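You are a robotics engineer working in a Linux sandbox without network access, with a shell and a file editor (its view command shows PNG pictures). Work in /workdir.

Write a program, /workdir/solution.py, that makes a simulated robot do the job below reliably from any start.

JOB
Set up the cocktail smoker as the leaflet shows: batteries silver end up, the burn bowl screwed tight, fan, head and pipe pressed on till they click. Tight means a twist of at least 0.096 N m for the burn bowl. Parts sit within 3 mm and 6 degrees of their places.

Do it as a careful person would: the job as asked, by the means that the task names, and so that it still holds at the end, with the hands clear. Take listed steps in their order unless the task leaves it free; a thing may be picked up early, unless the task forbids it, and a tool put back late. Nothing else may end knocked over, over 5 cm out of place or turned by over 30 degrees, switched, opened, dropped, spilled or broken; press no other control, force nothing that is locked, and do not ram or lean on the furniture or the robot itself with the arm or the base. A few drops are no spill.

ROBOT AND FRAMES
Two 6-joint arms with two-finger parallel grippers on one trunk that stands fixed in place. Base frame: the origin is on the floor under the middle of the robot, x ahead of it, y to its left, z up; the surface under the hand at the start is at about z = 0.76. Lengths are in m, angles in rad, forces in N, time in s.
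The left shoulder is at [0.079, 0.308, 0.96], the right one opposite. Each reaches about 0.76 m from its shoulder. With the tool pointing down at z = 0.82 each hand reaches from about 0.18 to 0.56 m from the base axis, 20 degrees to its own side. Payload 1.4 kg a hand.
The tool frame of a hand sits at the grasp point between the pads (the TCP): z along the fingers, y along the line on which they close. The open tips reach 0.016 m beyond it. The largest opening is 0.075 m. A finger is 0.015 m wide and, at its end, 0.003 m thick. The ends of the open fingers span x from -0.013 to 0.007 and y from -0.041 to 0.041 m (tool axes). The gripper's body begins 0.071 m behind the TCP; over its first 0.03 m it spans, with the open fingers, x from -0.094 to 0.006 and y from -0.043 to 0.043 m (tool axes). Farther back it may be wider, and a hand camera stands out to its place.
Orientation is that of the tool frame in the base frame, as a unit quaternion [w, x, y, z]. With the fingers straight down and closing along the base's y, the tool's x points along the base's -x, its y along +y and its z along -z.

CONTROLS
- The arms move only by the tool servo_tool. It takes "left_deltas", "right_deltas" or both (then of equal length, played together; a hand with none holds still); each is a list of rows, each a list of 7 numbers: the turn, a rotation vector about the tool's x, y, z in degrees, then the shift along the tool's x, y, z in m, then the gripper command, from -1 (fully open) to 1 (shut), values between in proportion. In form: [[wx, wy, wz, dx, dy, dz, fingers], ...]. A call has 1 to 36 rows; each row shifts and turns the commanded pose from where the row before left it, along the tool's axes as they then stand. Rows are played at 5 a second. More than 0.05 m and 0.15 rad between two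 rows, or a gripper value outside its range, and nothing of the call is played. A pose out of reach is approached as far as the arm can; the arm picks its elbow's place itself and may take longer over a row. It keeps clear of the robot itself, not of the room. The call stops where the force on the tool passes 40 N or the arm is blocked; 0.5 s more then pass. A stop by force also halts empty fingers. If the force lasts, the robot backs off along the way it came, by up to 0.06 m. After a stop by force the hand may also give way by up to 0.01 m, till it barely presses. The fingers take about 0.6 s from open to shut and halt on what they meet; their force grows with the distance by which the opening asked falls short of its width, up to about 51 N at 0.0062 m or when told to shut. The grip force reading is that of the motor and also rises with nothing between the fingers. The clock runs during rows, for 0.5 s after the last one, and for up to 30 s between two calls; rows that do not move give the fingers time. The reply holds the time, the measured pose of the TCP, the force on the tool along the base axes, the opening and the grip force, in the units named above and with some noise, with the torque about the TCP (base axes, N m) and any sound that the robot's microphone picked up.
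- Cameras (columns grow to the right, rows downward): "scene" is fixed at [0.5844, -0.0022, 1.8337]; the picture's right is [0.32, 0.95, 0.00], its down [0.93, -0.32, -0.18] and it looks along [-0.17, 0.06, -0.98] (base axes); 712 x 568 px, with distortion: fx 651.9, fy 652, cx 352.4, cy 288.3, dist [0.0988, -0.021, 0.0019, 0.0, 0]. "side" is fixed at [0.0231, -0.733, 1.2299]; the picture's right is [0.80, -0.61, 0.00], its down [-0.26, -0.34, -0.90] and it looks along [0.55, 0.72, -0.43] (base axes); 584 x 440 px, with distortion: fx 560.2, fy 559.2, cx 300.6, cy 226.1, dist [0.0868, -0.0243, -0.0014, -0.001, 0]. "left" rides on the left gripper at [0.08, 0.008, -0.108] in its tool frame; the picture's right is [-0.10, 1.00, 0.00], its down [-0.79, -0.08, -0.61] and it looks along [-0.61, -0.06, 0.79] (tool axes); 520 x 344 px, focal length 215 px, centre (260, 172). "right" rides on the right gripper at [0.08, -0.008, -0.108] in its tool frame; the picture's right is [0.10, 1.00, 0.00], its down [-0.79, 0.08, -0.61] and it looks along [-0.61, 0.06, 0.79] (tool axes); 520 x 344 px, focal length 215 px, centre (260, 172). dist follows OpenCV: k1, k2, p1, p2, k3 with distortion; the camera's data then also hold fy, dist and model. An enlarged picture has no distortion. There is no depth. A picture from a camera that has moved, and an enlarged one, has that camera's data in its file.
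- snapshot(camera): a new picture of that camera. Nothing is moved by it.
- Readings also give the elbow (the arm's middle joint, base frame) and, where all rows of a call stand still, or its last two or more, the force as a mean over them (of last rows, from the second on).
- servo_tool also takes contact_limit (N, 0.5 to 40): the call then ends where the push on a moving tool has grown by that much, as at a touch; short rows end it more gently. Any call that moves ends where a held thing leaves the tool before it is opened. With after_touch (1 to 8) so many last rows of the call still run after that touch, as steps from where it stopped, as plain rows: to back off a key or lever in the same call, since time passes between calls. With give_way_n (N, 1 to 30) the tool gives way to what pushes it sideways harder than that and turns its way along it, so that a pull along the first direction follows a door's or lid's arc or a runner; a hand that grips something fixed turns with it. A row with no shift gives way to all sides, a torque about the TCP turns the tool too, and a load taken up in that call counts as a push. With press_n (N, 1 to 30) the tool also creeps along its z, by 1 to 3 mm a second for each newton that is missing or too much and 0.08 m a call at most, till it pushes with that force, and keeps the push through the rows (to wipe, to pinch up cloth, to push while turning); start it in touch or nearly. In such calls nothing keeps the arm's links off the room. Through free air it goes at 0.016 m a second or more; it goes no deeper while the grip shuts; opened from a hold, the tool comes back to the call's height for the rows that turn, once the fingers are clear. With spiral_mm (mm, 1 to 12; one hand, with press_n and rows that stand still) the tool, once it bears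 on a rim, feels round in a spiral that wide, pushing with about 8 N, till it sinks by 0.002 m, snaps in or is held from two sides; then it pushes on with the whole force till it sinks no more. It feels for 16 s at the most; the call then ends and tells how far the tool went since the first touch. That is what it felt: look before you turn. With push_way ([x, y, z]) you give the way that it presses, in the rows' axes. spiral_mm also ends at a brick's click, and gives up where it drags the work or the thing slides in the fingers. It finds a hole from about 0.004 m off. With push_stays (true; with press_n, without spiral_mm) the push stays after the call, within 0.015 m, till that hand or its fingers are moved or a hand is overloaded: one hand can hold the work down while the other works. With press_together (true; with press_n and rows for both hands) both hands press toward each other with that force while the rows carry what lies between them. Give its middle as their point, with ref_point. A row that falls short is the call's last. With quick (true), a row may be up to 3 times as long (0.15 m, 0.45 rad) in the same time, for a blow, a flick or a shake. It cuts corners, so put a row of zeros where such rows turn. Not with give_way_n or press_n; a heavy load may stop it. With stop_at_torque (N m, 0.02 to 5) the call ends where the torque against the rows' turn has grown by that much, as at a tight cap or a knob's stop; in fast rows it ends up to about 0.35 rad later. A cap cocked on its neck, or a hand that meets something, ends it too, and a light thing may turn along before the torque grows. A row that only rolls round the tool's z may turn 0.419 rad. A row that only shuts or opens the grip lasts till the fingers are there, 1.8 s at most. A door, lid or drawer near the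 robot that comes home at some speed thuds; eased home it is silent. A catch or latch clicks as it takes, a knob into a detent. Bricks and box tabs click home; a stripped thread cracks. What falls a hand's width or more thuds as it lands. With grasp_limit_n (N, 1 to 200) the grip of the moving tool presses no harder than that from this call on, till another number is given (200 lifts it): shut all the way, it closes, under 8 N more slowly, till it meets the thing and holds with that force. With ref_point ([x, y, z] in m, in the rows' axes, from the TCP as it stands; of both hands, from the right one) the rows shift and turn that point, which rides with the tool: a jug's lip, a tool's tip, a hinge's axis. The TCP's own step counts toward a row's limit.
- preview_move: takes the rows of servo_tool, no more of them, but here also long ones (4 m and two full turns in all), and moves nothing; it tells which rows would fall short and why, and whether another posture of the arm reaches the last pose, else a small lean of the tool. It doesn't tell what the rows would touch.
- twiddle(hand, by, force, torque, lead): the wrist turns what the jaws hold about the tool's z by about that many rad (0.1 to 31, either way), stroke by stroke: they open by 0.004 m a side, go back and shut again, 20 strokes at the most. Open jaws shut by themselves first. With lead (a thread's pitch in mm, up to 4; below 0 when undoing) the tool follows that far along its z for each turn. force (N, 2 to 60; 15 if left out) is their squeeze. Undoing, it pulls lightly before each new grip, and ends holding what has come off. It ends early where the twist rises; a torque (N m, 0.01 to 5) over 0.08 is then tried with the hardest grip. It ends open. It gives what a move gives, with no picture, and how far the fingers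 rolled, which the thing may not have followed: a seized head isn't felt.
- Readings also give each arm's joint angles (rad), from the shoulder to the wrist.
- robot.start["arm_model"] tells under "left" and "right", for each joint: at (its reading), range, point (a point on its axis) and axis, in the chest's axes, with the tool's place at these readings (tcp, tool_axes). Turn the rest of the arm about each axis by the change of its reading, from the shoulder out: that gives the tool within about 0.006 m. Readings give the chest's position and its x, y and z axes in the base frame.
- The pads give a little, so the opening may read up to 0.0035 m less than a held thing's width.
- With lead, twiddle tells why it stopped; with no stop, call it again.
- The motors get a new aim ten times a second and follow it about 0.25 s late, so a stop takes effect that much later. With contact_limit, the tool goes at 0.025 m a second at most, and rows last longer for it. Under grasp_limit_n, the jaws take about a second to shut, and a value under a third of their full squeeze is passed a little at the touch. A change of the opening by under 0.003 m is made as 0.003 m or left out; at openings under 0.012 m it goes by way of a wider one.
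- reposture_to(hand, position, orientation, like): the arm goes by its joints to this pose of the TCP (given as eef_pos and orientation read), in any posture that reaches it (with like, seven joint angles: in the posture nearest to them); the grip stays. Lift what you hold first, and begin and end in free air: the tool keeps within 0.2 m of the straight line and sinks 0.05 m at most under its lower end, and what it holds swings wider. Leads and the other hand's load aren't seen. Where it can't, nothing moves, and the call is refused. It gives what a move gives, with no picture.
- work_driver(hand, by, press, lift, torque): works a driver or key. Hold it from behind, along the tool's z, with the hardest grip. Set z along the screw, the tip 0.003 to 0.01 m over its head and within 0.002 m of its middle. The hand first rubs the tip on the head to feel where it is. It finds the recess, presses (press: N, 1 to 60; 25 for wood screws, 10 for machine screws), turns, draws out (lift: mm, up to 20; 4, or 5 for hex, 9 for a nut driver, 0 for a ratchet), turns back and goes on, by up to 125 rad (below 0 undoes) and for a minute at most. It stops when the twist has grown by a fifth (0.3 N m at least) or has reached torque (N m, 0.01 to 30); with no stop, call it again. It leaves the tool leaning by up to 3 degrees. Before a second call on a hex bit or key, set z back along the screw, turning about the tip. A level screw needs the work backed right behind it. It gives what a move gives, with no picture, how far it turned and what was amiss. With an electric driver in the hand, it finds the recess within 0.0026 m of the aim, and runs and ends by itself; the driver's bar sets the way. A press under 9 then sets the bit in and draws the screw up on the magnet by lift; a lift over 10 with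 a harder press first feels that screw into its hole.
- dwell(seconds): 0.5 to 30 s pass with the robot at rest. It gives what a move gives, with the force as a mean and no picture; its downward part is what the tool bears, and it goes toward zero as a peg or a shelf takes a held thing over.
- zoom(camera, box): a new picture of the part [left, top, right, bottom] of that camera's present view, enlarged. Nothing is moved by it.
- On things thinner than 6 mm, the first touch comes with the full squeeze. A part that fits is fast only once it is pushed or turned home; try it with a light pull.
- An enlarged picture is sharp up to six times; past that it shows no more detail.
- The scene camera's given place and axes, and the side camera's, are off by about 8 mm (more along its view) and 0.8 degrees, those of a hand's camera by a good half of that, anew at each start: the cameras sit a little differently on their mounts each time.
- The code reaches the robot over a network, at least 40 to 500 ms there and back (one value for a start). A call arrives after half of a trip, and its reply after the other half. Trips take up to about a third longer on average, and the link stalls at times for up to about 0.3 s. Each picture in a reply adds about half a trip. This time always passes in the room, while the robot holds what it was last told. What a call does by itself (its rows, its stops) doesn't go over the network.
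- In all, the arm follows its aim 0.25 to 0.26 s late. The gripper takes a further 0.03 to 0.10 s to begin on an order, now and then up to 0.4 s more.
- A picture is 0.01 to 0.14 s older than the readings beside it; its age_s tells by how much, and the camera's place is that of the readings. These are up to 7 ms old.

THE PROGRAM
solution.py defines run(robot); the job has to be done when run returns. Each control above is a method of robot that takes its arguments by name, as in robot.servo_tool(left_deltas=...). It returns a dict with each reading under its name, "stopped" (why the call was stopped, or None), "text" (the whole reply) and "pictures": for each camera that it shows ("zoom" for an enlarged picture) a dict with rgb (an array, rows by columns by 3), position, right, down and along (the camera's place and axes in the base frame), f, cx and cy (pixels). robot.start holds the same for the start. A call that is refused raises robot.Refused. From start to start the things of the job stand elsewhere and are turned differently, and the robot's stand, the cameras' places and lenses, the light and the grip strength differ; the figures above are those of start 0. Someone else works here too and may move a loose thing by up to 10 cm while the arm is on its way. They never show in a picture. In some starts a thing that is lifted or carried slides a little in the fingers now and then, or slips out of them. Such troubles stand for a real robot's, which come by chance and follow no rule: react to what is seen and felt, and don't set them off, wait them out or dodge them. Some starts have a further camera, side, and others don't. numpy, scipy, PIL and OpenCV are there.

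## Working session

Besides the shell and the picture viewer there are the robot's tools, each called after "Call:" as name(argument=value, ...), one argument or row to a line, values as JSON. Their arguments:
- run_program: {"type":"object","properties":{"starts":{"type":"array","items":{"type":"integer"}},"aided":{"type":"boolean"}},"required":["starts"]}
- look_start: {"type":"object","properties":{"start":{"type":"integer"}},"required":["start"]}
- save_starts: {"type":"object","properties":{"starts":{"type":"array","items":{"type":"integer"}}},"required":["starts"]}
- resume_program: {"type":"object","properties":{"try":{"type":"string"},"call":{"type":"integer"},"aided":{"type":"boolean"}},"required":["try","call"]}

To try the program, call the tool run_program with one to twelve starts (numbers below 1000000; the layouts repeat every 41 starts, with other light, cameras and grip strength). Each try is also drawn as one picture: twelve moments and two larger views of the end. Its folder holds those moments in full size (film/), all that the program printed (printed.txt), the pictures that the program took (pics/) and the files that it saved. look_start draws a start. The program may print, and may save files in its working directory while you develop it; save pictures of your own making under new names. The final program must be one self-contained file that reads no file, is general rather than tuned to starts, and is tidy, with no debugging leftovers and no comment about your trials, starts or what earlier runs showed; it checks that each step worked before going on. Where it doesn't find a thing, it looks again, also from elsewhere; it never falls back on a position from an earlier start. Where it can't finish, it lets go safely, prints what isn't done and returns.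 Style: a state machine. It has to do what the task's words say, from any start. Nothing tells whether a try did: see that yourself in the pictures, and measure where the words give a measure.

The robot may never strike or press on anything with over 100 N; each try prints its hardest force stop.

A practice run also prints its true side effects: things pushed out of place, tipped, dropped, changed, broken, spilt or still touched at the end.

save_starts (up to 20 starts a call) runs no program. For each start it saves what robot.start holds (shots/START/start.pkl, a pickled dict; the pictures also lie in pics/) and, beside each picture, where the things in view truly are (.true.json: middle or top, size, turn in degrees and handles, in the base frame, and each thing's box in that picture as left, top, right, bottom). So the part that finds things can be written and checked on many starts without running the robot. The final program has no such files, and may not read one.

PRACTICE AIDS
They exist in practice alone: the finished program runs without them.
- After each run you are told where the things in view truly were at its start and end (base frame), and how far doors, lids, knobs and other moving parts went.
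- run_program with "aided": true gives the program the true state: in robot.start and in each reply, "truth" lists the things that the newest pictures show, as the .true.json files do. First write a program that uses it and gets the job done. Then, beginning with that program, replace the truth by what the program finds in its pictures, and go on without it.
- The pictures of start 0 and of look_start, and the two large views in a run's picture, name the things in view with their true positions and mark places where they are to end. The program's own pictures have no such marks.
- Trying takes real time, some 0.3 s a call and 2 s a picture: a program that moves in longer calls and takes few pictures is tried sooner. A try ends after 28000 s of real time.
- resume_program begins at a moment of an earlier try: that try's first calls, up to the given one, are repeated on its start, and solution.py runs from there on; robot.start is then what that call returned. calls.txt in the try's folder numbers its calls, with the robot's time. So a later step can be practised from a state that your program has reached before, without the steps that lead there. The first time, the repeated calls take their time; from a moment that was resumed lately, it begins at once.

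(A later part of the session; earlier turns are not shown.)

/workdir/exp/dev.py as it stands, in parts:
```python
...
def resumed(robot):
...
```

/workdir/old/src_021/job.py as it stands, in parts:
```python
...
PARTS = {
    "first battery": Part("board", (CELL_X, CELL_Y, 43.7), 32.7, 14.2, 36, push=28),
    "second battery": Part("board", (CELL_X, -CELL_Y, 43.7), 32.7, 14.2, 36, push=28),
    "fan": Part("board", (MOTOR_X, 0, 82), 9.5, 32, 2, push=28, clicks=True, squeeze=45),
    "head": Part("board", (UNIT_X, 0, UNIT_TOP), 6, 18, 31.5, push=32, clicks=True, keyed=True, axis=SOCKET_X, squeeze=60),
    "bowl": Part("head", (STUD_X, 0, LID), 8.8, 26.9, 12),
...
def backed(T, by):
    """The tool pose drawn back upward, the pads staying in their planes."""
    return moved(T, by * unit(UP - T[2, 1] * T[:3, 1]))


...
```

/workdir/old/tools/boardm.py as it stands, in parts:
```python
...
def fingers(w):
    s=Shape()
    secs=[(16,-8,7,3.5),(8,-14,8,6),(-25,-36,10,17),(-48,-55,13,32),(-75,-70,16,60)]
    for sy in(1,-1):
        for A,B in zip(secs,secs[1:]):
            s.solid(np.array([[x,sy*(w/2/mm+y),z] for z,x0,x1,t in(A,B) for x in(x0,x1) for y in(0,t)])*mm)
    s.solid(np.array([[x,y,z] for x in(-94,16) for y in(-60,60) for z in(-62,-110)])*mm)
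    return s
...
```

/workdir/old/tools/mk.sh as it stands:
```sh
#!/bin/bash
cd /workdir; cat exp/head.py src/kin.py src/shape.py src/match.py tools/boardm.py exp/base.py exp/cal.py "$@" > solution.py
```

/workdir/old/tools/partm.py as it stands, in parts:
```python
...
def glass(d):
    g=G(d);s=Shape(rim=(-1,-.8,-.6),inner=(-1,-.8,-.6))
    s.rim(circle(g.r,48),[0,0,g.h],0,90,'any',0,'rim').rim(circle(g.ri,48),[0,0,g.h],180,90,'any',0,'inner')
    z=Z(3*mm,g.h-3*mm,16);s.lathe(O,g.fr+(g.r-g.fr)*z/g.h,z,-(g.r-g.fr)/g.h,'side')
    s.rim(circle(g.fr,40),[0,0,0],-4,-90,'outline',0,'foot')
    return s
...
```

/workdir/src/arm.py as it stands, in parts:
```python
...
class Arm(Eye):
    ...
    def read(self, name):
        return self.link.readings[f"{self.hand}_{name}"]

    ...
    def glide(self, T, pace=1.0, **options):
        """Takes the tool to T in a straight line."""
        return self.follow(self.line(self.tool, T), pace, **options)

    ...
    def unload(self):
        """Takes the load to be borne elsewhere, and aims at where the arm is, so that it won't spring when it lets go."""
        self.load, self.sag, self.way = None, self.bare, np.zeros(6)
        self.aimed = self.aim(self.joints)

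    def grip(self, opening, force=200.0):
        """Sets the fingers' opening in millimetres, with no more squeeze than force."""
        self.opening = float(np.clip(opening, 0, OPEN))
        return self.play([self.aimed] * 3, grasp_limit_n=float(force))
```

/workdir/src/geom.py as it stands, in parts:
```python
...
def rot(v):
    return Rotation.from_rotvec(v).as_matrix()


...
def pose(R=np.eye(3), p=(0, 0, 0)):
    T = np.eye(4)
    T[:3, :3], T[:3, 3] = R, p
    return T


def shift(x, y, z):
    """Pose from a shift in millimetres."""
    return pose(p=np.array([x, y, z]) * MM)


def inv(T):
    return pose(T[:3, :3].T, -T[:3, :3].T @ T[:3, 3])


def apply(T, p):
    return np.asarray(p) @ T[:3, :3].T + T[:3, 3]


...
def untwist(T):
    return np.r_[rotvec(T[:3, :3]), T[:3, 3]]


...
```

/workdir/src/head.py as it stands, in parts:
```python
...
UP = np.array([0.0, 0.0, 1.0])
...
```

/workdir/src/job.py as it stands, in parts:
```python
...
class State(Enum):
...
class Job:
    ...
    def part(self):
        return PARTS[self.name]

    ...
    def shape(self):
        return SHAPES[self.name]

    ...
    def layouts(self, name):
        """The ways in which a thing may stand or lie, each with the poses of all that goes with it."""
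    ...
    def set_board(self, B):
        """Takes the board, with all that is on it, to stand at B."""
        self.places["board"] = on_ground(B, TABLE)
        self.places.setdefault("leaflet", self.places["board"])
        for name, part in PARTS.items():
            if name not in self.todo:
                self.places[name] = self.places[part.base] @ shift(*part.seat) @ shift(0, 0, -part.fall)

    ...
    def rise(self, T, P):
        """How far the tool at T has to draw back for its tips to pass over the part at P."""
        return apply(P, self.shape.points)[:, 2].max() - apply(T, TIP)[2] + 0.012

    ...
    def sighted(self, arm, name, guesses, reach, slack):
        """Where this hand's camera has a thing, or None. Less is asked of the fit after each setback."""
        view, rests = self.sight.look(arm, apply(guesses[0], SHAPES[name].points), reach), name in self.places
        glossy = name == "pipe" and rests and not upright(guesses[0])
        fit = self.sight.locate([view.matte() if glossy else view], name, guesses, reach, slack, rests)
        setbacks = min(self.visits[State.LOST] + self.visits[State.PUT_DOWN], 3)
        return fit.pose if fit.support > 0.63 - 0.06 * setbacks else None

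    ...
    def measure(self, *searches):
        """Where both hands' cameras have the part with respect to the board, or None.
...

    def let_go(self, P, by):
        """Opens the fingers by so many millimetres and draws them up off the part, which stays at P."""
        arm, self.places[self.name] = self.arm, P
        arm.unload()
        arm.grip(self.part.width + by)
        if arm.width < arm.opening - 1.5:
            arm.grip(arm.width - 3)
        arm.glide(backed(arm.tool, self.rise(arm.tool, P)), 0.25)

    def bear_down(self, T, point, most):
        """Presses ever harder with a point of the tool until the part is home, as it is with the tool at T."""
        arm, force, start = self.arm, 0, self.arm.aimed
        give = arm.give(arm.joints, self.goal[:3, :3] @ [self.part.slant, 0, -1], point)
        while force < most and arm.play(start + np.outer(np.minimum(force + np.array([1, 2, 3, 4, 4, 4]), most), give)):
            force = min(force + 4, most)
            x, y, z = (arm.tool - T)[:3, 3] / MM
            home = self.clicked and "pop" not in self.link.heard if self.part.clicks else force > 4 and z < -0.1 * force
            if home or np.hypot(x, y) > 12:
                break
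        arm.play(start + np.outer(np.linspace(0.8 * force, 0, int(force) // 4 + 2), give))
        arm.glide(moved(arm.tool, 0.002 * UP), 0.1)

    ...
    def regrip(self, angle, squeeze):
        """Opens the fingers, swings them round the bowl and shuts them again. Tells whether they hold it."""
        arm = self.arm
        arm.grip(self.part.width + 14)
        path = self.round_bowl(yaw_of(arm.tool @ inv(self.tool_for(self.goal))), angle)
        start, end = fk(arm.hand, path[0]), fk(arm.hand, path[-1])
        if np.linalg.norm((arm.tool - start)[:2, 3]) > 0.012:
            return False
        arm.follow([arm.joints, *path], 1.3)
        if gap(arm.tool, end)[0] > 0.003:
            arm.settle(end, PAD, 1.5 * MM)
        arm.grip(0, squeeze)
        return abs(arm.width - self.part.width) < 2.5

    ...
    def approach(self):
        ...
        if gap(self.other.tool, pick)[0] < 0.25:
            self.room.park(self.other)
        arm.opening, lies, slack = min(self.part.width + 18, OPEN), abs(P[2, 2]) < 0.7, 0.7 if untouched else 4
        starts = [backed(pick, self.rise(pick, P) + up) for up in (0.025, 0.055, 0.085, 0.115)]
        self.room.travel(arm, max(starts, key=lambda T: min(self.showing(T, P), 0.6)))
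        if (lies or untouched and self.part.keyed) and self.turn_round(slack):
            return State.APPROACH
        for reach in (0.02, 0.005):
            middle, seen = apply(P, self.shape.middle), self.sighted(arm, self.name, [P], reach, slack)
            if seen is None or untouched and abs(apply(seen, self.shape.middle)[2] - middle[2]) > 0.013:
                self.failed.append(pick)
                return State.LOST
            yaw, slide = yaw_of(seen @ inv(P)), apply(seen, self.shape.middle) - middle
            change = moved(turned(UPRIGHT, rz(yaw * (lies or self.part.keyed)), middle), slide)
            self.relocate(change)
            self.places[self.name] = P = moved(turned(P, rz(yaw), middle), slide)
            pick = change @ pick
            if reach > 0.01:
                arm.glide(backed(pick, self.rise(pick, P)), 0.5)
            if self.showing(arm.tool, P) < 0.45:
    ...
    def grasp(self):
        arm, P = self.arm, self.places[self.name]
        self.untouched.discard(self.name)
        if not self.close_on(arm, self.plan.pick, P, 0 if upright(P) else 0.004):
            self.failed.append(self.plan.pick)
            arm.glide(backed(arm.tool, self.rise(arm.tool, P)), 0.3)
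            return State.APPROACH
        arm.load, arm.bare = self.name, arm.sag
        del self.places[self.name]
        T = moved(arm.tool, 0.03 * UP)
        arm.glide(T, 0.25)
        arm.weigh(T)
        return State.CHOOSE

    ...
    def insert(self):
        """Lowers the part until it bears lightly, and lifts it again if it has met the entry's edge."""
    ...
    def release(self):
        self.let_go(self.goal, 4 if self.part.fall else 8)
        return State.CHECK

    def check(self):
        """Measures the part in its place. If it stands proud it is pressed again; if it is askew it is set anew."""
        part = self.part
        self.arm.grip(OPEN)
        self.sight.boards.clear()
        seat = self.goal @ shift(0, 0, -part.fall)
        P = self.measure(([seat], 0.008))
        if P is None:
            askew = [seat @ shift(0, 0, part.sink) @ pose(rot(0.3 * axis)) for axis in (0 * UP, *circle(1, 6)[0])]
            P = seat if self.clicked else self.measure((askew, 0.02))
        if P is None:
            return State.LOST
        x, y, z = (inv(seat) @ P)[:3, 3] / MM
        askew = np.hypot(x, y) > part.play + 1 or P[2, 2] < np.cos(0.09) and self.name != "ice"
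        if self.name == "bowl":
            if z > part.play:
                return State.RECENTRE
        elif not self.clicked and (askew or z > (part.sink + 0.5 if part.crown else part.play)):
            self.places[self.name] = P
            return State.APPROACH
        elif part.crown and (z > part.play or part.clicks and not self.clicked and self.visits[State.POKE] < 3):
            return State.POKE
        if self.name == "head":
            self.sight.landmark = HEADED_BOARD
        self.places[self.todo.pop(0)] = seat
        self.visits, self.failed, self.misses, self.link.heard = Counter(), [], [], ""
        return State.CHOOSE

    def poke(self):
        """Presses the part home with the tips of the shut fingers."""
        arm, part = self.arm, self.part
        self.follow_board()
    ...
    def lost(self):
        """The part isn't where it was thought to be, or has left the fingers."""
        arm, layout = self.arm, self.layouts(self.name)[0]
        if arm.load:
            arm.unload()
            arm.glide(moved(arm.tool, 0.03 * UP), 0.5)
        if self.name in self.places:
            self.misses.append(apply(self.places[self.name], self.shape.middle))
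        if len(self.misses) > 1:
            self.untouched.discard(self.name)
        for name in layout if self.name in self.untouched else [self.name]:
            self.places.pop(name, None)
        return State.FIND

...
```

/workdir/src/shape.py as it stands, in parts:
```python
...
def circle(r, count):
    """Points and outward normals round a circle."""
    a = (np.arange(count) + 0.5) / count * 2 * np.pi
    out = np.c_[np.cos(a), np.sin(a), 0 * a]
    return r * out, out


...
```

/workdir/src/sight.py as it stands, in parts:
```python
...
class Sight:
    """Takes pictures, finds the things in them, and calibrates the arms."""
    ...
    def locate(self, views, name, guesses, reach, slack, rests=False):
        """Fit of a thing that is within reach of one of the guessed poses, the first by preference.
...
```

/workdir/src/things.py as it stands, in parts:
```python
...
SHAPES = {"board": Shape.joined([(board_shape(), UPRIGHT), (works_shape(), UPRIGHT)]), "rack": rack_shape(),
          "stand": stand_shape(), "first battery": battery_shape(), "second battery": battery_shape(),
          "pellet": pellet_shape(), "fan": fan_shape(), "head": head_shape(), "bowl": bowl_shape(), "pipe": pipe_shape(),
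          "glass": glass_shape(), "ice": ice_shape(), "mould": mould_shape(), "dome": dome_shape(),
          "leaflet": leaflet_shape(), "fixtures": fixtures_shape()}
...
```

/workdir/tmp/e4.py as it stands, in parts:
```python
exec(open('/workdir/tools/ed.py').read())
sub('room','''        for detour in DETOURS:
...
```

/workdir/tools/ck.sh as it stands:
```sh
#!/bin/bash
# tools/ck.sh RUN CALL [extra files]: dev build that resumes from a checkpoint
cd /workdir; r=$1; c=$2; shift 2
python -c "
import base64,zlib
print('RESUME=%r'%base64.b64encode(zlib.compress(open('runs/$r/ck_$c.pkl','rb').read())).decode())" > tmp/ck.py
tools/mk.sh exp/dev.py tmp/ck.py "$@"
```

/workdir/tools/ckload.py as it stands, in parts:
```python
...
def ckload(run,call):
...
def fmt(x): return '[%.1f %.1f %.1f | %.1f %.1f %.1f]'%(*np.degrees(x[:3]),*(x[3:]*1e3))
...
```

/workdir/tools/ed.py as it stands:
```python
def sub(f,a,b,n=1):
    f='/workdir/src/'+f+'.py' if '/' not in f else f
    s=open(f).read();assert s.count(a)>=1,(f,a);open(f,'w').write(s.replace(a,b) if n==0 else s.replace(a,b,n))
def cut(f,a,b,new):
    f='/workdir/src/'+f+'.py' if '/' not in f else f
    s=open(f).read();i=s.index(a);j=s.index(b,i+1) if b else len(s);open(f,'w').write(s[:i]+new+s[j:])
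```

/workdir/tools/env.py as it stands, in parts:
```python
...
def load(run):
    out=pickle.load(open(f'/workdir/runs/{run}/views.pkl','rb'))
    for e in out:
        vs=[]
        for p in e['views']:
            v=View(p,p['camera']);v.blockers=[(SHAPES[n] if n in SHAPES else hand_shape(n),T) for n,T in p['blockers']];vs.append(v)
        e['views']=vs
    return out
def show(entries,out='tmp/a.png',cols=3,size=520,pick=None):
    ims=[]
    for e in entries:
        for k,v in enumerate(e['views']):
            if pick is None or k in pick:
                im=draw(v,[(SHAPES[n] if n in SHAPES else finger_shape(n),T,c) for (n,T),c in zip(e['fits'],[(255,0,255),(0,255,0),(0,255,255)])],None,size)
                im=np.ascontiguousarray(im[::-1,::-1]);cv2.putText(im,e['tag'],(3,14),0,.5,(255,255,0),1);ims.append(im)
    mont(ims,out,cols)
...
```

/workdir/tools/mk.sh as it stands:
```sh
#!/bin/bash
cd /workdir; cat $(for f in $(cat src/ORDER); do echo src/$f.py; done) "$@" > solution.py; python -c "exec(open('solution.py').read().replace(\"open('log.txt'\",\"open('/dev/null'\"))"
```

View /workdir/tmp/a.png

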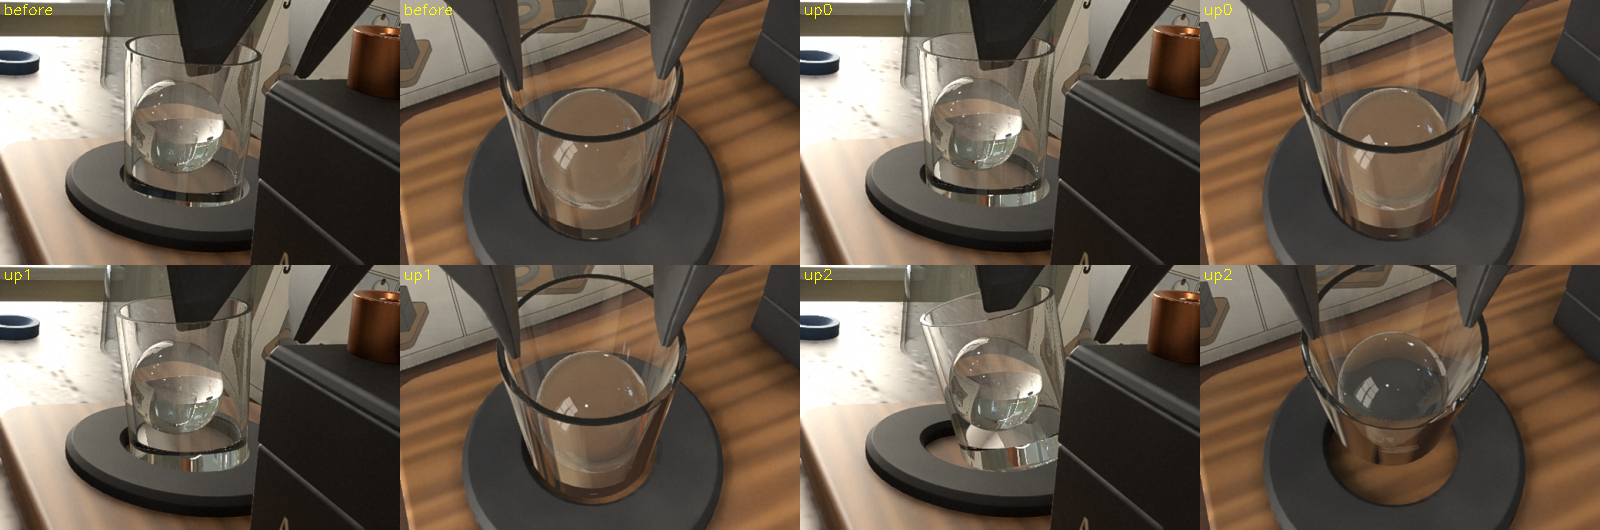

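```bash
cd /workdir && cat > tmp/e.py <<'EOF'
exec(open('/workdir/tools/ckload.py').read())
import glob
for r in sorted(glob.glob('runs/039*')):
    run=os.path.basename(r)
    es=[e for e in load(run) if e['tag']=='ice check']
    if not es: continue
    V=es[-1]['views'];G=[T for s,T in V[0].blockers if s is SHAPES['glass']][0]
    f=Sight.locate(None,V,'glass',[G],0.008,2)
    askew=[G @ shift(0, 0, 6.5) @ pose(rot(0.3 * axis)) for axis in (0 * UP, *circle(1, 6)[0])]
    g=Sight.locate(None,V,'glass',askew,0.02,2)
    print(run,'%.2f'%f.support,f.count,fmt(untwist(inv(G)@f.pose)),'%.2f'%g.support,g.count,fmt(untwist(inv(G)@g.pose)),'ice',fmt(untwist(inv(G)@es[-1]['fits'][0][1])))
EOF
python tmp/e.py
```

```text
039_start45 0.62 200 [-0.2 -0.5 -0.0 | 0.0 -0.4 -0.3] 0.61 200 [-0.2 -0.5 0.0 | 0.1 -0.4 -0.3] ice [-0.5 -0.4 -0.3 | 1.5 -0.4 9.5]
039_start48 0.66 208 [-0.6 -0.6 0.0 | 0.6 -0.7 -0.3] 0.66 208 [-0.6 -0.6 0.0 | 0.6 -0.7 -0.3] ice [-0.7 -0.1 -0.2 | 0.3 -1.7 9.5]
039_start49 0.68 208 [-0.3 -0.5 0.5 | 0.5 -0.2 -0.4] 0.67 208 [-0.3 -0.5 -0.1 | 0.5 -0.1 -0.4] ice [-0.5 -0.2 -0.2 | 0.4 -1.4 9.0]
039_start51 0.34 199 [3.5 -0.3 0.7 | -2.4 0.2 5.7] 0.32 196 [2.0 -1.1 0.9 | -2.5 -2.2 6.6] ice [-0.3 0.4 0.1 | -1.2 -2.6 13.0]
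039_start52 0.61 204 [0.1 -0.4 0.0 | -0.0 -0.1 -0.3] 0.60 204 [0.1 -0.4 0.0 | -0.0 -0.1 -0.3] ice [-0.0 -0.2 -0.1 | 0.3 0.5 9.6]
039_start53 0.61 207 [-0.2 -0.4 -0.0 | 0.7 -0.2 -0.2] 0.61 207 [-0.2 -0.5 -0.1 | 0.7 -0.2 -0.2] ice [-0.1 -1.0 -0.4 | 0.7 1.6 9.5]
039_start54 0.66 206 [-0.2 0.2 0.1 | -0.7 -0.1 -0.1] 0.66 206 [-0.2 0.2 0.0 | -0.7 -0.1 -0.1] ice [-0.1 -0.1 -0.0 | 0.2 0.5 9.6]
039_start55 0.65 203 [-0.1 -0.6 0.0 | 0.0 -0.0 -0.3] 0.65 203 [-0.1 -0.6 0.0 | 0.1 -0.0 -0.3] ice [-0.9 -0.7 -0.5 | -0.3 -0.0 9.6]
039_start56 0.64 206 [-0.3 -0.5 0.0 | 0.4 -0.9 -0.2] 0.64 206 [-0.3 -0.5 0.0 | 0.4 -0.9 -0.2] ice [0.0 0.1 -0.0 | 0.7 -0.3 9.7]
039_start57 0.67 202 [0.1 -0.4 0.0 | -0.2 0.2 -0.2] 0.67 202 [0.0 -0.4 0.0 | -0.2 0.1 -0.2] ice [0.9 -0.2 0.1 | -0.1 1.6 9.7]
039_start59 0.66 205 [0.0 -0.5 0.0 | 0.2 -0.5 -0.2] 0.66 206 [0.0 -0.5 0.1 | 0.2 -0.5 -0.2] ice [-0.4 -1.1 -0.6 | 1.4 1.1 9.6]
```

```bash
cd /workdir && cat > tmp/e.py <<'EOF'
exec(open('/workdir/tools/ckload.py').read())
es=[e for e in load('039_start51') if e['tag']=='ice check']
V=es[-1]['views'];G=[T for s,T in V[0].blockers if s is SHAPES['glass']][0]
for tilts in ((.15,.3),):
  for sl in (2,4):
    t=time.time()
    askew=[G @ shift(0, 0, 6.5) @ pose(rot(lean)) for lean in (0 * UP, *circle(.14, 6)[0],*circle(.3, 6)[0])]
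    g=Sight.locate(None,V,'glass',askew,0.02,sl)
    print(sl,'%.2f'%g.support,g.count,fmt(untwist(inv(G)@g.pose)),time.time()-t)
es[-1]['fits']=[('glass',g.pose)];show(es[-1:],cols=2,size=600)
EOF
python tmp/e.py
```

```text
2 0.60 205 [9.9 -4.9 -0.7 | 2.9 7.0 4.3] 1.7746779918670654
4 0.60 205 [9.9 -4.9 -0.7 | 2.9 7.0 4.3] 1.8779816627502441
```

View /workdir/tmp/a.png

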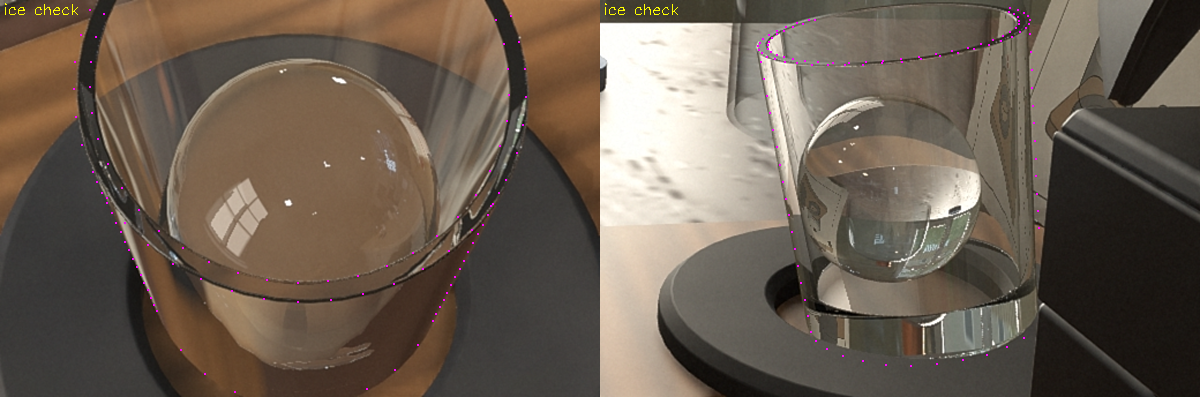

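```bash
cd /workdir && python - <<'EOF'
exec(open('tools/ed.py').read())
cut('job','    def let_go(self, P, by):','    def bear_down','''    def let_go(self, P, *wider):
        """Sets the fingers wider than the part by these millimetres in turn, and draws them up. The part stays at P."""
        arm, self.places[self.name] = self.arm, P
        arm.unload()
        for by in wider:
            arm.grip(self.part.width + by, 200 if by > 0 else self.part.squeeze)
        arm.glide(backed(arm.tool, self.rise(arm.tool, P)), 0.25)

''')
sub('job','''        self.let_go(self.goal, 4 if self.part.fall else 8)
''','''        """Lets go. Inside the glass the fingers close again once the ice is down, or their backs would lift the glass."""
        self.let_go(self.goal, *((3, -10) if self.name == "ice" else [8]))
''')
sub('job','''            askew = [seat @ shift(0, 0, part.sink) @ pose(rot(0.3 * axis)) for axis in (0 * UP, *circle(1, 6)[0])]
            P = seat if self.clicked else self.measure((askew, 0.02))
''','''            leans = 0 * UP, *circle(0.14, 6)[0], *circle(0.3, 6)[0]
            perches = [seat @ shift(0, 0, part.sink) @ pose(rot(lean)) for lean in leans]
            P = seat if self.clicked else self.measure((perches, 0.02))
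''')
sub('job','''        self.visits, self.failed, self.misses, self.link.heard = Counter(), [], [], ""
        return State.CHOOSE
''','''        self.visits, self.failed, self.misses, self.link.heard = Counter(), [], [], ""
        if part.fall and z > 1.5:
            self.todo.insert(0, part.base)
            return State.CHECK
        return State.CHOOSE
''')
sub('job','''If it stands proud it is pressed again; if it is askew it is set anew."""''','''If it stands proud it is pressed again; if it is askew it is set anew.

        If the ice lies too high, the glass is checked once more.
        """''')
sub('job','''            if name not in self.todo:
                self.places[name] =''','''            if name not in self.todo and part.base in self.places:
                self.places[name] =''')
sub('plan','fall=38','fall=39')
sub('job','''            middle, seen = apply(P, self.shape.middle), self.sighted(arm, self.name, [P], reach, slack)
''','''            middle, seen = apply(P, self.shape.middle), self.sighted(arm, self.name, [P], reach, slack)
            if seen is None and reach > 0.01 and self.visits[State.LOST]:
                seen = self.sighted(arm, self.name, [P], 2 * reach, slack)
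''')
sub('job','''        """The part isn't where it was thought to be, or has left the fingers."""
''','''        """The part isn't where it was thought to be, or has left the fingers. At times it is sought off its holder."""
''')
sub('job','''        arm, layout = self.arm, self.layouts(self.name)[0]
        if arm.load:
            arm.unload()''','''        arm = self.arm
        if arm.load:
            arm.unload()''')
sub('job','''        if len(self.misses) > 1:
            self.untouched.discard(self.name)
        for name in layout if self.name in self.untouched else [self.name]:
''','''        self.untouched.discard(self.name)
        if not self.visits[State.GRASP] and self.visits[State.LOST] % 3 != 2:
            self.untouched.add(self.name)
        for name in self.layouts(self.name)[0]:
''')
EOF
grep -n "def lost" -A18 src/job.py; cat > exp/wedge.py <<'EOF'

def main(robot):
    j,state=resumed(robot)
    j.todo=j.todo[:1]
    for n in ('dome','pipe'): del PARTS[n]
    j.run(state)
EOF
tools/ck.sh 039_start51 657 exp/wedge.py
```

```text
555:    def lost(self):
556-        """The part isn't where it was thought to be, or has left the fingers. At times it is sought off its holder."""
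557-        arm = self.arm
558-        if arm.load:
559-            arm.unload()
560-            arm.glide(moved(arm.tool, 0.03 * UP), 0.5)
561-        if self.name in self.places:
562-            self.misses.append(apply(self.places[self.name], self.shape.middle))
563-        self.untouched.discard(self.name)
564-        if not self.visits[State.GRASP] and self.visits[State.LOST] % 3 != 2:
565-            self.untouched.add(self.name)
566-        for name in self.layouts(self.name)[0]:
567-            self.places.pop(name, None)
568-        return State.FIND
569-
570-    def back_off(self):
571-        """An arm was stopped on its way, so the things on the table are looked for anew, and other grips are tried."""
572-        for arm in self.arms.values():
573-            arm.glide(moved(arm.tool, 0.03 * UP + 0.03 * unit(shoulder(arm.hand) - arm.tool[:3, 3])), 0.4)
```

Call:
resume_program(
  try="039_start51",
  call=657,
)

```text
start 51: the program ran to its end; ended at 1075 s after 63 calls; force stops 0; side effects: none; picture: runs/041_start51/film.png
truly, at the start (base frame, m): battery middle [0.587, -0.155, 0.799], turned -114.0 degrees; battery middle [0.566, -0.203, 0.799], turned -114.0 degrees; oak pellet middle [0.544, -0.25, 0.789], turned -114.0 degrees; rocks glass middle [0.406, 0.328, 0.792], turned -89.0 degrees; ice ball middle [0.466, 0.441, 0.783], turned -55.0 degrees; smoke dome middle [0.584, 0.395, 0.825], turned -82.0 degrees; fan wheel middle [0.388, -0.136, 0.767], turned -99.0 degrees; smoker head middle [0.422, -0.218, 0.782], turned -125.0 degrees; burn bowl middle [0.395, -0.325, 0.773], turned -86.0 degrees; smoke pipe middle [0.68, -0.227, 0.815], turned 91.0 degrees; saucer middle [0.29, -0.771, 0.93], turned -175.0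 degrees; smoker board middle [0.524, 0.105, 0.806], turned -85.0 degrees; top left island unit drawer middle [0.044, -0.721, 0.783], slid to 0.0 (shut 0.0, open 0.475); hibiscus bottle middle [0.589, -0.62, 0.793], turned 8.0 degrees; leaflet middle [0.689, 0.112, 0.905], turned -83.0 degrees
truly, at the end (base frame, m): oak pellet middle [0.534, 0.006, 0.89], turned -72.0 degrees; rocks glass middle [0.518, 0.166, 0.812], turned -122.0 degrees; ice ball middle [0.516, 0.169, 0.81], turned -114.0 degrees; smoke dome middle [0.584, 0.395, 0.825], turned -82.0 degrees; smoker head middle [0.532, 0.023, 0.857], turned -84.0 degrees; burn bowl middle [0.533, 0.005, 0.876], turned 117.0 degrees; smoke pipe middle [0.68, -0.227, 0.815], turned 91.0 degrees; saucer middle [0.29, -0.771, 0.93], turned -175.0 degrees; shot glass middle [0.106, -0.798, 0.95], turned -175.0 degrees; ice mould middle [0.466, 0.441, 0.765], turned -55.0 degrees; top left island unit drawer middle [0.044, -0.721, 0.783], slid to 0.0 (shut 0.0, open 0.475)
truly, parts that move: top left island unit drawer slides from 0 (shut) to 475 (open) mm: 0 at the start, 0 to 0 on the way, 0 at the end
The smoker is set up.
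```

```bash
cd /workdir && cut -c1-170 runs/041_start51/log.txt | head -40; awk '/== insert \[.head/,/== approach \[.bowl/' runs/039_start51/log.txt | cut -c1-200
```

```text
== check ['ice'] t 1000.4 real 8 call 657
  grip (75.0,) 74.9 0.0
  locate ice 0.64 96 moved [0.2 0.7 0.4 deg | -1.2 -2.7 3.2 mm] goal [0.2 0.7 0.4 deg | -1.2 -2.7 -35.8 mm] 2
== check ['glass'] t 1001.9 real 17 call 666
  grip (75.0,) 74.9 0.1
  locate glass 0.39 281 moved [0.6 -0.2 0.0 deg | 0.4 1.1 1.2 mm] goal [0.6 -0.2 0.0 deg | 0.4 1.1 1.2 mm] 2
  locate glass 0.66 276 moved [9.7 -4.4 -0.7 deg | 2.4 6.4 -2.1 mm] goal [9.7 -4.4 -0.7 deg | 2.4 6.4 4.4 mm] 2
== approach ['glass'] t 1005.0 real 29 call 677
  plan ('left', '1.8', '(-6 25)', '(-16 15)') None
  locate glass 0.90 138 moved [0.9 0.8 -0.0 deg | -4.2 2.2 0.4 mm] 1
  locate glass 0.92 139 moved [0.9 0.6 -0.0 deg | -0.2 0.5 0.1 mm] 1
== grasp ['glass'] t 1021.7 real 53 call 682
  settle True [0.3  0.41 0.28]
  grip (0, 20) 55.0 16.5
== carry ['glass'] t 1036.5 real 74 call 688
== align ['glass'] t 1045.1 real 95 call 690
  set board [528.38  95.73 762.67] -85.9
  locate glass 0.64 224 moved [-0.2 -1.4 0.3 deg | 1.4 -2.4 0.2 mm] goal [-0.4 -1.4 -19.0 deg | 1.1 -1.5 28.4 mm] 2
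  settle True [ 0.71 -0.23 -0.09]
  locate glass 0.68 217 moved [-0.1 0.1 -0.0 deg | 0.5 -0.1 0.3 mm] goal [0.0 0.1 -19.2 deg | 0.7 0.4 13.7 mm] 2
== insert ['glass'] t 1054.7 real 125 call 706
    play [-0.3 0.4 -19.4 deg | 0.2 -0.3 -0.5 mm] F [-1.59  0.7   0.75] M [-0.03, -0.05, 0.03] w 55.0
== release ['glass'] t 1058.6 real 133 call 707
  grip (65, 200) 65.0 0.0
== check ['glass'] t 1062.1 real 139 call 709
  grip (75.0,) 75.0 0.0
  locate glass 0.69 275 moved [-0.3 -0.5 -0.6 deg | 0.6 -0.2 -0.4 mm] goal [-0.3 -0.5 -0.6 deg | 0.6 -0.2 -0.4 mm] 2
== finish [] t 1063.5 real 145 call 718
end
  first battery[0.0 0.0 0.0 deg | 62.6 10.2 43.7 mm]
  second battery[0.0 0.0 0.0 deg | 62.6 -10.2 43.7 mm]
  fan[0.0 0.0 0.0 deg | 94.0 0.0 82.0 mm]
  head[0.0 0.0 0.0 deg | 82.0 -0.0 73.7 mm]
  bowl[0.0 0.0 0.0 deg | 100.0 0.0 103.0 mm]
  pellet[0.0 0.0 0.0 deg | 100.0 0.0 115.0 mm]
  ice[0.0 0.0 -0.1 deg | -61.7 0.2 28.1 mm]
  glass[0.0 0.0 0.0 deg | -62.0 -0.0 18.6 mm]
  board
  [528.38  95.73 760.  ]
== insert ['head'] t 423.8 real 956 call 322
    play [0.1 0.3 0.1 deg | -0.9 -0.2 3.2 mm] F [-2.46 -1.94  1.29] M [-0.08, -0.06, -0.06] w 16.6
== press ['head'] t 427.6 real 962 call 323
    play [0.0 -0.0 -0.0 deg | -0.9 -0.7 1.6 mm] F [-1.4  -0.74  5.31] M [-0.09, -0.03, -0.07] w 16.6
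    play [-0.2 -0.3 -0.1 deg | -0.6 -1.4 0.1 mm] F [-3.42 -2.34  9.6 ] M [-0.05, -0.05, -0.15] w 16.6
    play [-0.3 -0.4 -0.2 deg | 0.5 -1.6 -1.5 mm] F [-3.37 -1.46 14.45] M [-0.06, -0.08, -0.16] w 16.6
    play [-0.3 -0.4 -0.2 deg | 0.9 -2.8 -3.5 mm] F [-2.76 -0.78 18.31] M [-0.07, -0.13, -0.14] w 16.6
    play [-1.0 -0.8 -0.4 deg | 2.8 -6.1 -7.2 mm] F [-2.9  -0.79 21.38] M [-0.06, 0.0, -0.22] w 16.6
    play [-1.4 -1.0 -0.5 deg | 2.9 -7.9 -12.4 mm] F [-3.18 -1.13 24.35] M [-0.08, -0.12, -0.23] w 16.6
    play [0.3 -0.5 -0.7 deg | 0.8 -1.0 1.3 mm] F [-5.8 -3.8 -0.3] M [-0.03, -0.07, -0.11] w 16.6
    play [0.1 -0.7 -0.7 deg | 0.6 -1.3 2.6 mm] F [-2.4 -1.7 -3.3] M [0.03, -0.05, -0.03] w 16.6
== release ['head'] t 442.3 real 1002 call 331
  grip (26,) 26.6 0.0
== check ['head'] t 445.4 real 1007 call 333
  grip (75.0,) 75.0 0.1
  locate head 0.66 313 moved [0.3 -0.3 2.0 deg | 0.3 0.0 2.5 mm] goal [0.3 -0.3 2.0 deg | 0.3 0.0 2.5 mm] 2
== poke ['head'] t 447.1 real 1015 call 342
  set board [528.2   95.96 762.37] -85.9
  settle True [-0.56 -0.18  0.07]
   !! right stopped in row 5 (right hand): the force on the tool passed its limit at 43 N (the readings are from after the stop); the commanded pose is now the measured one ['heard: snap', 'stopped in
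== check ['head'] t 474.2 real 1056 call 355
  grip (75.0,) 75.0 0.1
  locate head 0.73 281 moved [-0.1 0.5 1.6 deg | 0.0 0.0 -1.5 mm] goal [-0.1 0.5 1.6 deg | 0.0 0.0 -1.5 mm] 2
== approach ['bowl'] t 475.8 real 1064 call 364
```

```bash
cd /workdir && awk '$1>=342 && $1<=356' runs/039_start51/trace.txt | cut -c1-230; grep -c "== poke" runs/03[5-9]*/log.txt | grep -v ":0"; for r in $(grep -l "== poke" runs/03[7-9]*/log.txt); do echo $r; grep -E "poke (left|right) 6 " $(dirname $r)/trace.txt | sed 's/.*F \[//; s/\] M.*//' | awk -F, '{printf "%s", $3}'; echo; done
```

```text
343 poke right 4 part  lag [ -4.  -9. -12.   5.  -8.  -7.] way [-1 -1  1 -1 -1 -1] sag [ 1. -6. -3.  2.  2.  0.] F [2.0, 2.8, -0.1] M [-0.02, 0.01, -0.01] w 0.0
344 poke right 6 part  lag [-4. 14.  6. -9. -3. -2.] way [-1  1  1 -1 -1 -1] sag [ 1. -6. -3.  2.  2.  0.] F [0.3, -0.1, 0.4] M [0.0, 0.04, 0.02] w 0.0
345 poke right 11 part  lag [-5. 11. -1. -0. -5. -5.] way [-1  1  1 -1 -1 -1] sag [ 1. -6. -3.  2.  2.  0.] F [-3.9, -2.1, 0.7] M [-0.05, -0.01, -0.01] w 0.0
346 poke right 8 part  lag [-2. 24. 16.  8.  1. -6.] way [-1  1  1 -1 -1 -1] sag [ 0. -5. -4.  3.  1.  0.] F [0.2, -0.3, 2.9] M [0.0, -0.01, -0.03] w 0.0
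347 poke right 6 part  lag [-4. 52. 29. 43.  0. -6.] way [-1  1  1 -1 -1 -1] sag [ 0. -5. -4.  3.  1.  0.] F [-1.6, -0.7, 8.3] M [-0.04, 0.06, -0.01] w 0.0
348 poke right 6 part  lag [-3. 79. 42. 76.  2. -5.] way [-1  1  1 -1 -1 -1] sag [ 0. -5. -4.  3.  1.  0.] F [-1.6, -0.6, 12.0] M [-0.05, 0.06, -0.01] w 0.0
349 poke right 6 part  lag [ -3. 101.  66.  99.   4.  -5.] way [-1  1  1 -1 -1 -1] sag [ 0. -5. -4.  3.  1.  0.] F [-0.9, -0.1, 14.8] M [0.02, 0.06, 0.0] w 0.0
350 poke right 6 part  lag [ -3. 131.  73. 134.   6.  -4.] way [-1  1  1 -1 -1 -1] sag [ 0. -5. -4.  3.  1.  0.] F [-3.6, -3.5, 18.7] M [0.1, 0.04, 0.01] w 0.0
351 poke right 6 part  lag [ -4. 154.  91. 158.   7.  -6.] way [-1  1  1 -1 -1 -1] sag [ 0. -5. -4.  3.  1.  0.] F [-2.7, -3.3, 22.9] M [0.05, 0.01, 0.03] w 0.0
352 poke right 6 part  lag [ -4. 186. 110. 218.   3.  -3.] way [0 0 0 0 0 0] sag [ 0. -5. -4.  3.  1.  0.] F [-0.2, -0.9, 1.0] M [0.02, -0.09, 0.0] w 0.0
353 poke right 7 part  lag [-4. 20.  7. 22.  4.  0.] way [0 0 0 0 0 0] sag [ 0. -5. -4.  3.  1.  0.] F [1.1, 0.7, 2.4] M [-0.02, 0.01, -0.04] w 0.0
354 poke right 4 part  lag [ -1. -20.   5. -34.   0.   0.] way [ 0 -1 -1  1  0  0] sag [ 0. -5. -4.  3.  1.  0.] F [-1.4, -1.6, 0.0] M [-0.02, 0.0, 0.01] w 0.0
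355 poke right 7 part  lag [  0. -25.  -8. -19.   1.  -1.] way [ 0 -1 -1  1  0  0] sag [ 0. -5. -4.  3.  1.  0.] F [-2.3, -1.3, -1.4] M [0.0, -0.05, -0.01] w 0.0
356 check right 3 part  lag [  0. -28.   3. -27.   4.  -0.] way [ 0 -1 -1  1  0  0] sag [ 0. -5. -4.  3.  1.  0.] F [0.0, 0.3, -1.0] M [0.01, 0.01, -0.02] w 75.0
runs/037_start42/log.txt:1
runs/037_start43/log.txt:1
runs/038_start43/log.txt:1
runs/038_start50/log.txt:1
runs/039_start48/log.txt:1
runs/039_start51/log.txt:1
runs/039_start54/log.txt:1
runs/037_start42/log.txt
 -0.3 7.4 11.9 16.2 19.6 22.4 24.7
runs/037_start43/log.txt
 0.9 6.6 10.1 14.4 18.7 3.2
runs/038_start43/log.txt
 0.3 5.9 11.7 13.6
runs/038_start50/log.txt
 -1.1 1.0 7.0 10.3 14.6 19.7 22.7 25.3
runs/039_start48/log.txt
 1.3 5.2 12.1 13.6
runs/039_start51/log.txt
 0.4 8.3 12.0 14.8 18.7 22.9 1.0
runs/039_start54/log.txt
 1.7 7.0 12.6 14.7 19.2 3.9
```

```bash
cd /workdir && (timeout 500 python tools/mock.py 3 from:glass miss one 2>&1 | tail -12 | cut -c1-400) ; tools/mk.sh exp/dev.py; cp -r src old/src_042
```

```text
glass t=5 ('left', '2.7', '(-18 25)', '(-25 25)') None: approach grasp [ 0.4  -0.14  0.9 ] (66 45) 60 carry align insert release check 
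ice t=41 ('left', '3.1', '(2 25)', '(-25 25)') None: approach grasp [ 0.4  -0.14  0.9 ] (66 45) 60 carry align insert release check 
dome t=75 ('left', '3.8', '(2 40)', '(-25 40)') None: approach grasp [ 0.4  -0.14  0.9 ] (66 45) 60 carry align insert release check 
pipe t=114 ('right', '11.0', '(-8 52)', '(-5 50)') ('(101 52)', '(-60 50)'): approach grasp hand_over hand_over [0.49 0.21 0.76] (43 40) put_down 
pipe t=196 ('left', '10.3', '(-70 20)', '(-5 40)') ('(-102 61)', '(70 67)'): approach grasp hand_over [0.36 0.15 1.  ] (-48 45) 39 carry align insert press release check The smoker is set up.
finish 272.6000000000001 88 cpu 33.60316348075867
```

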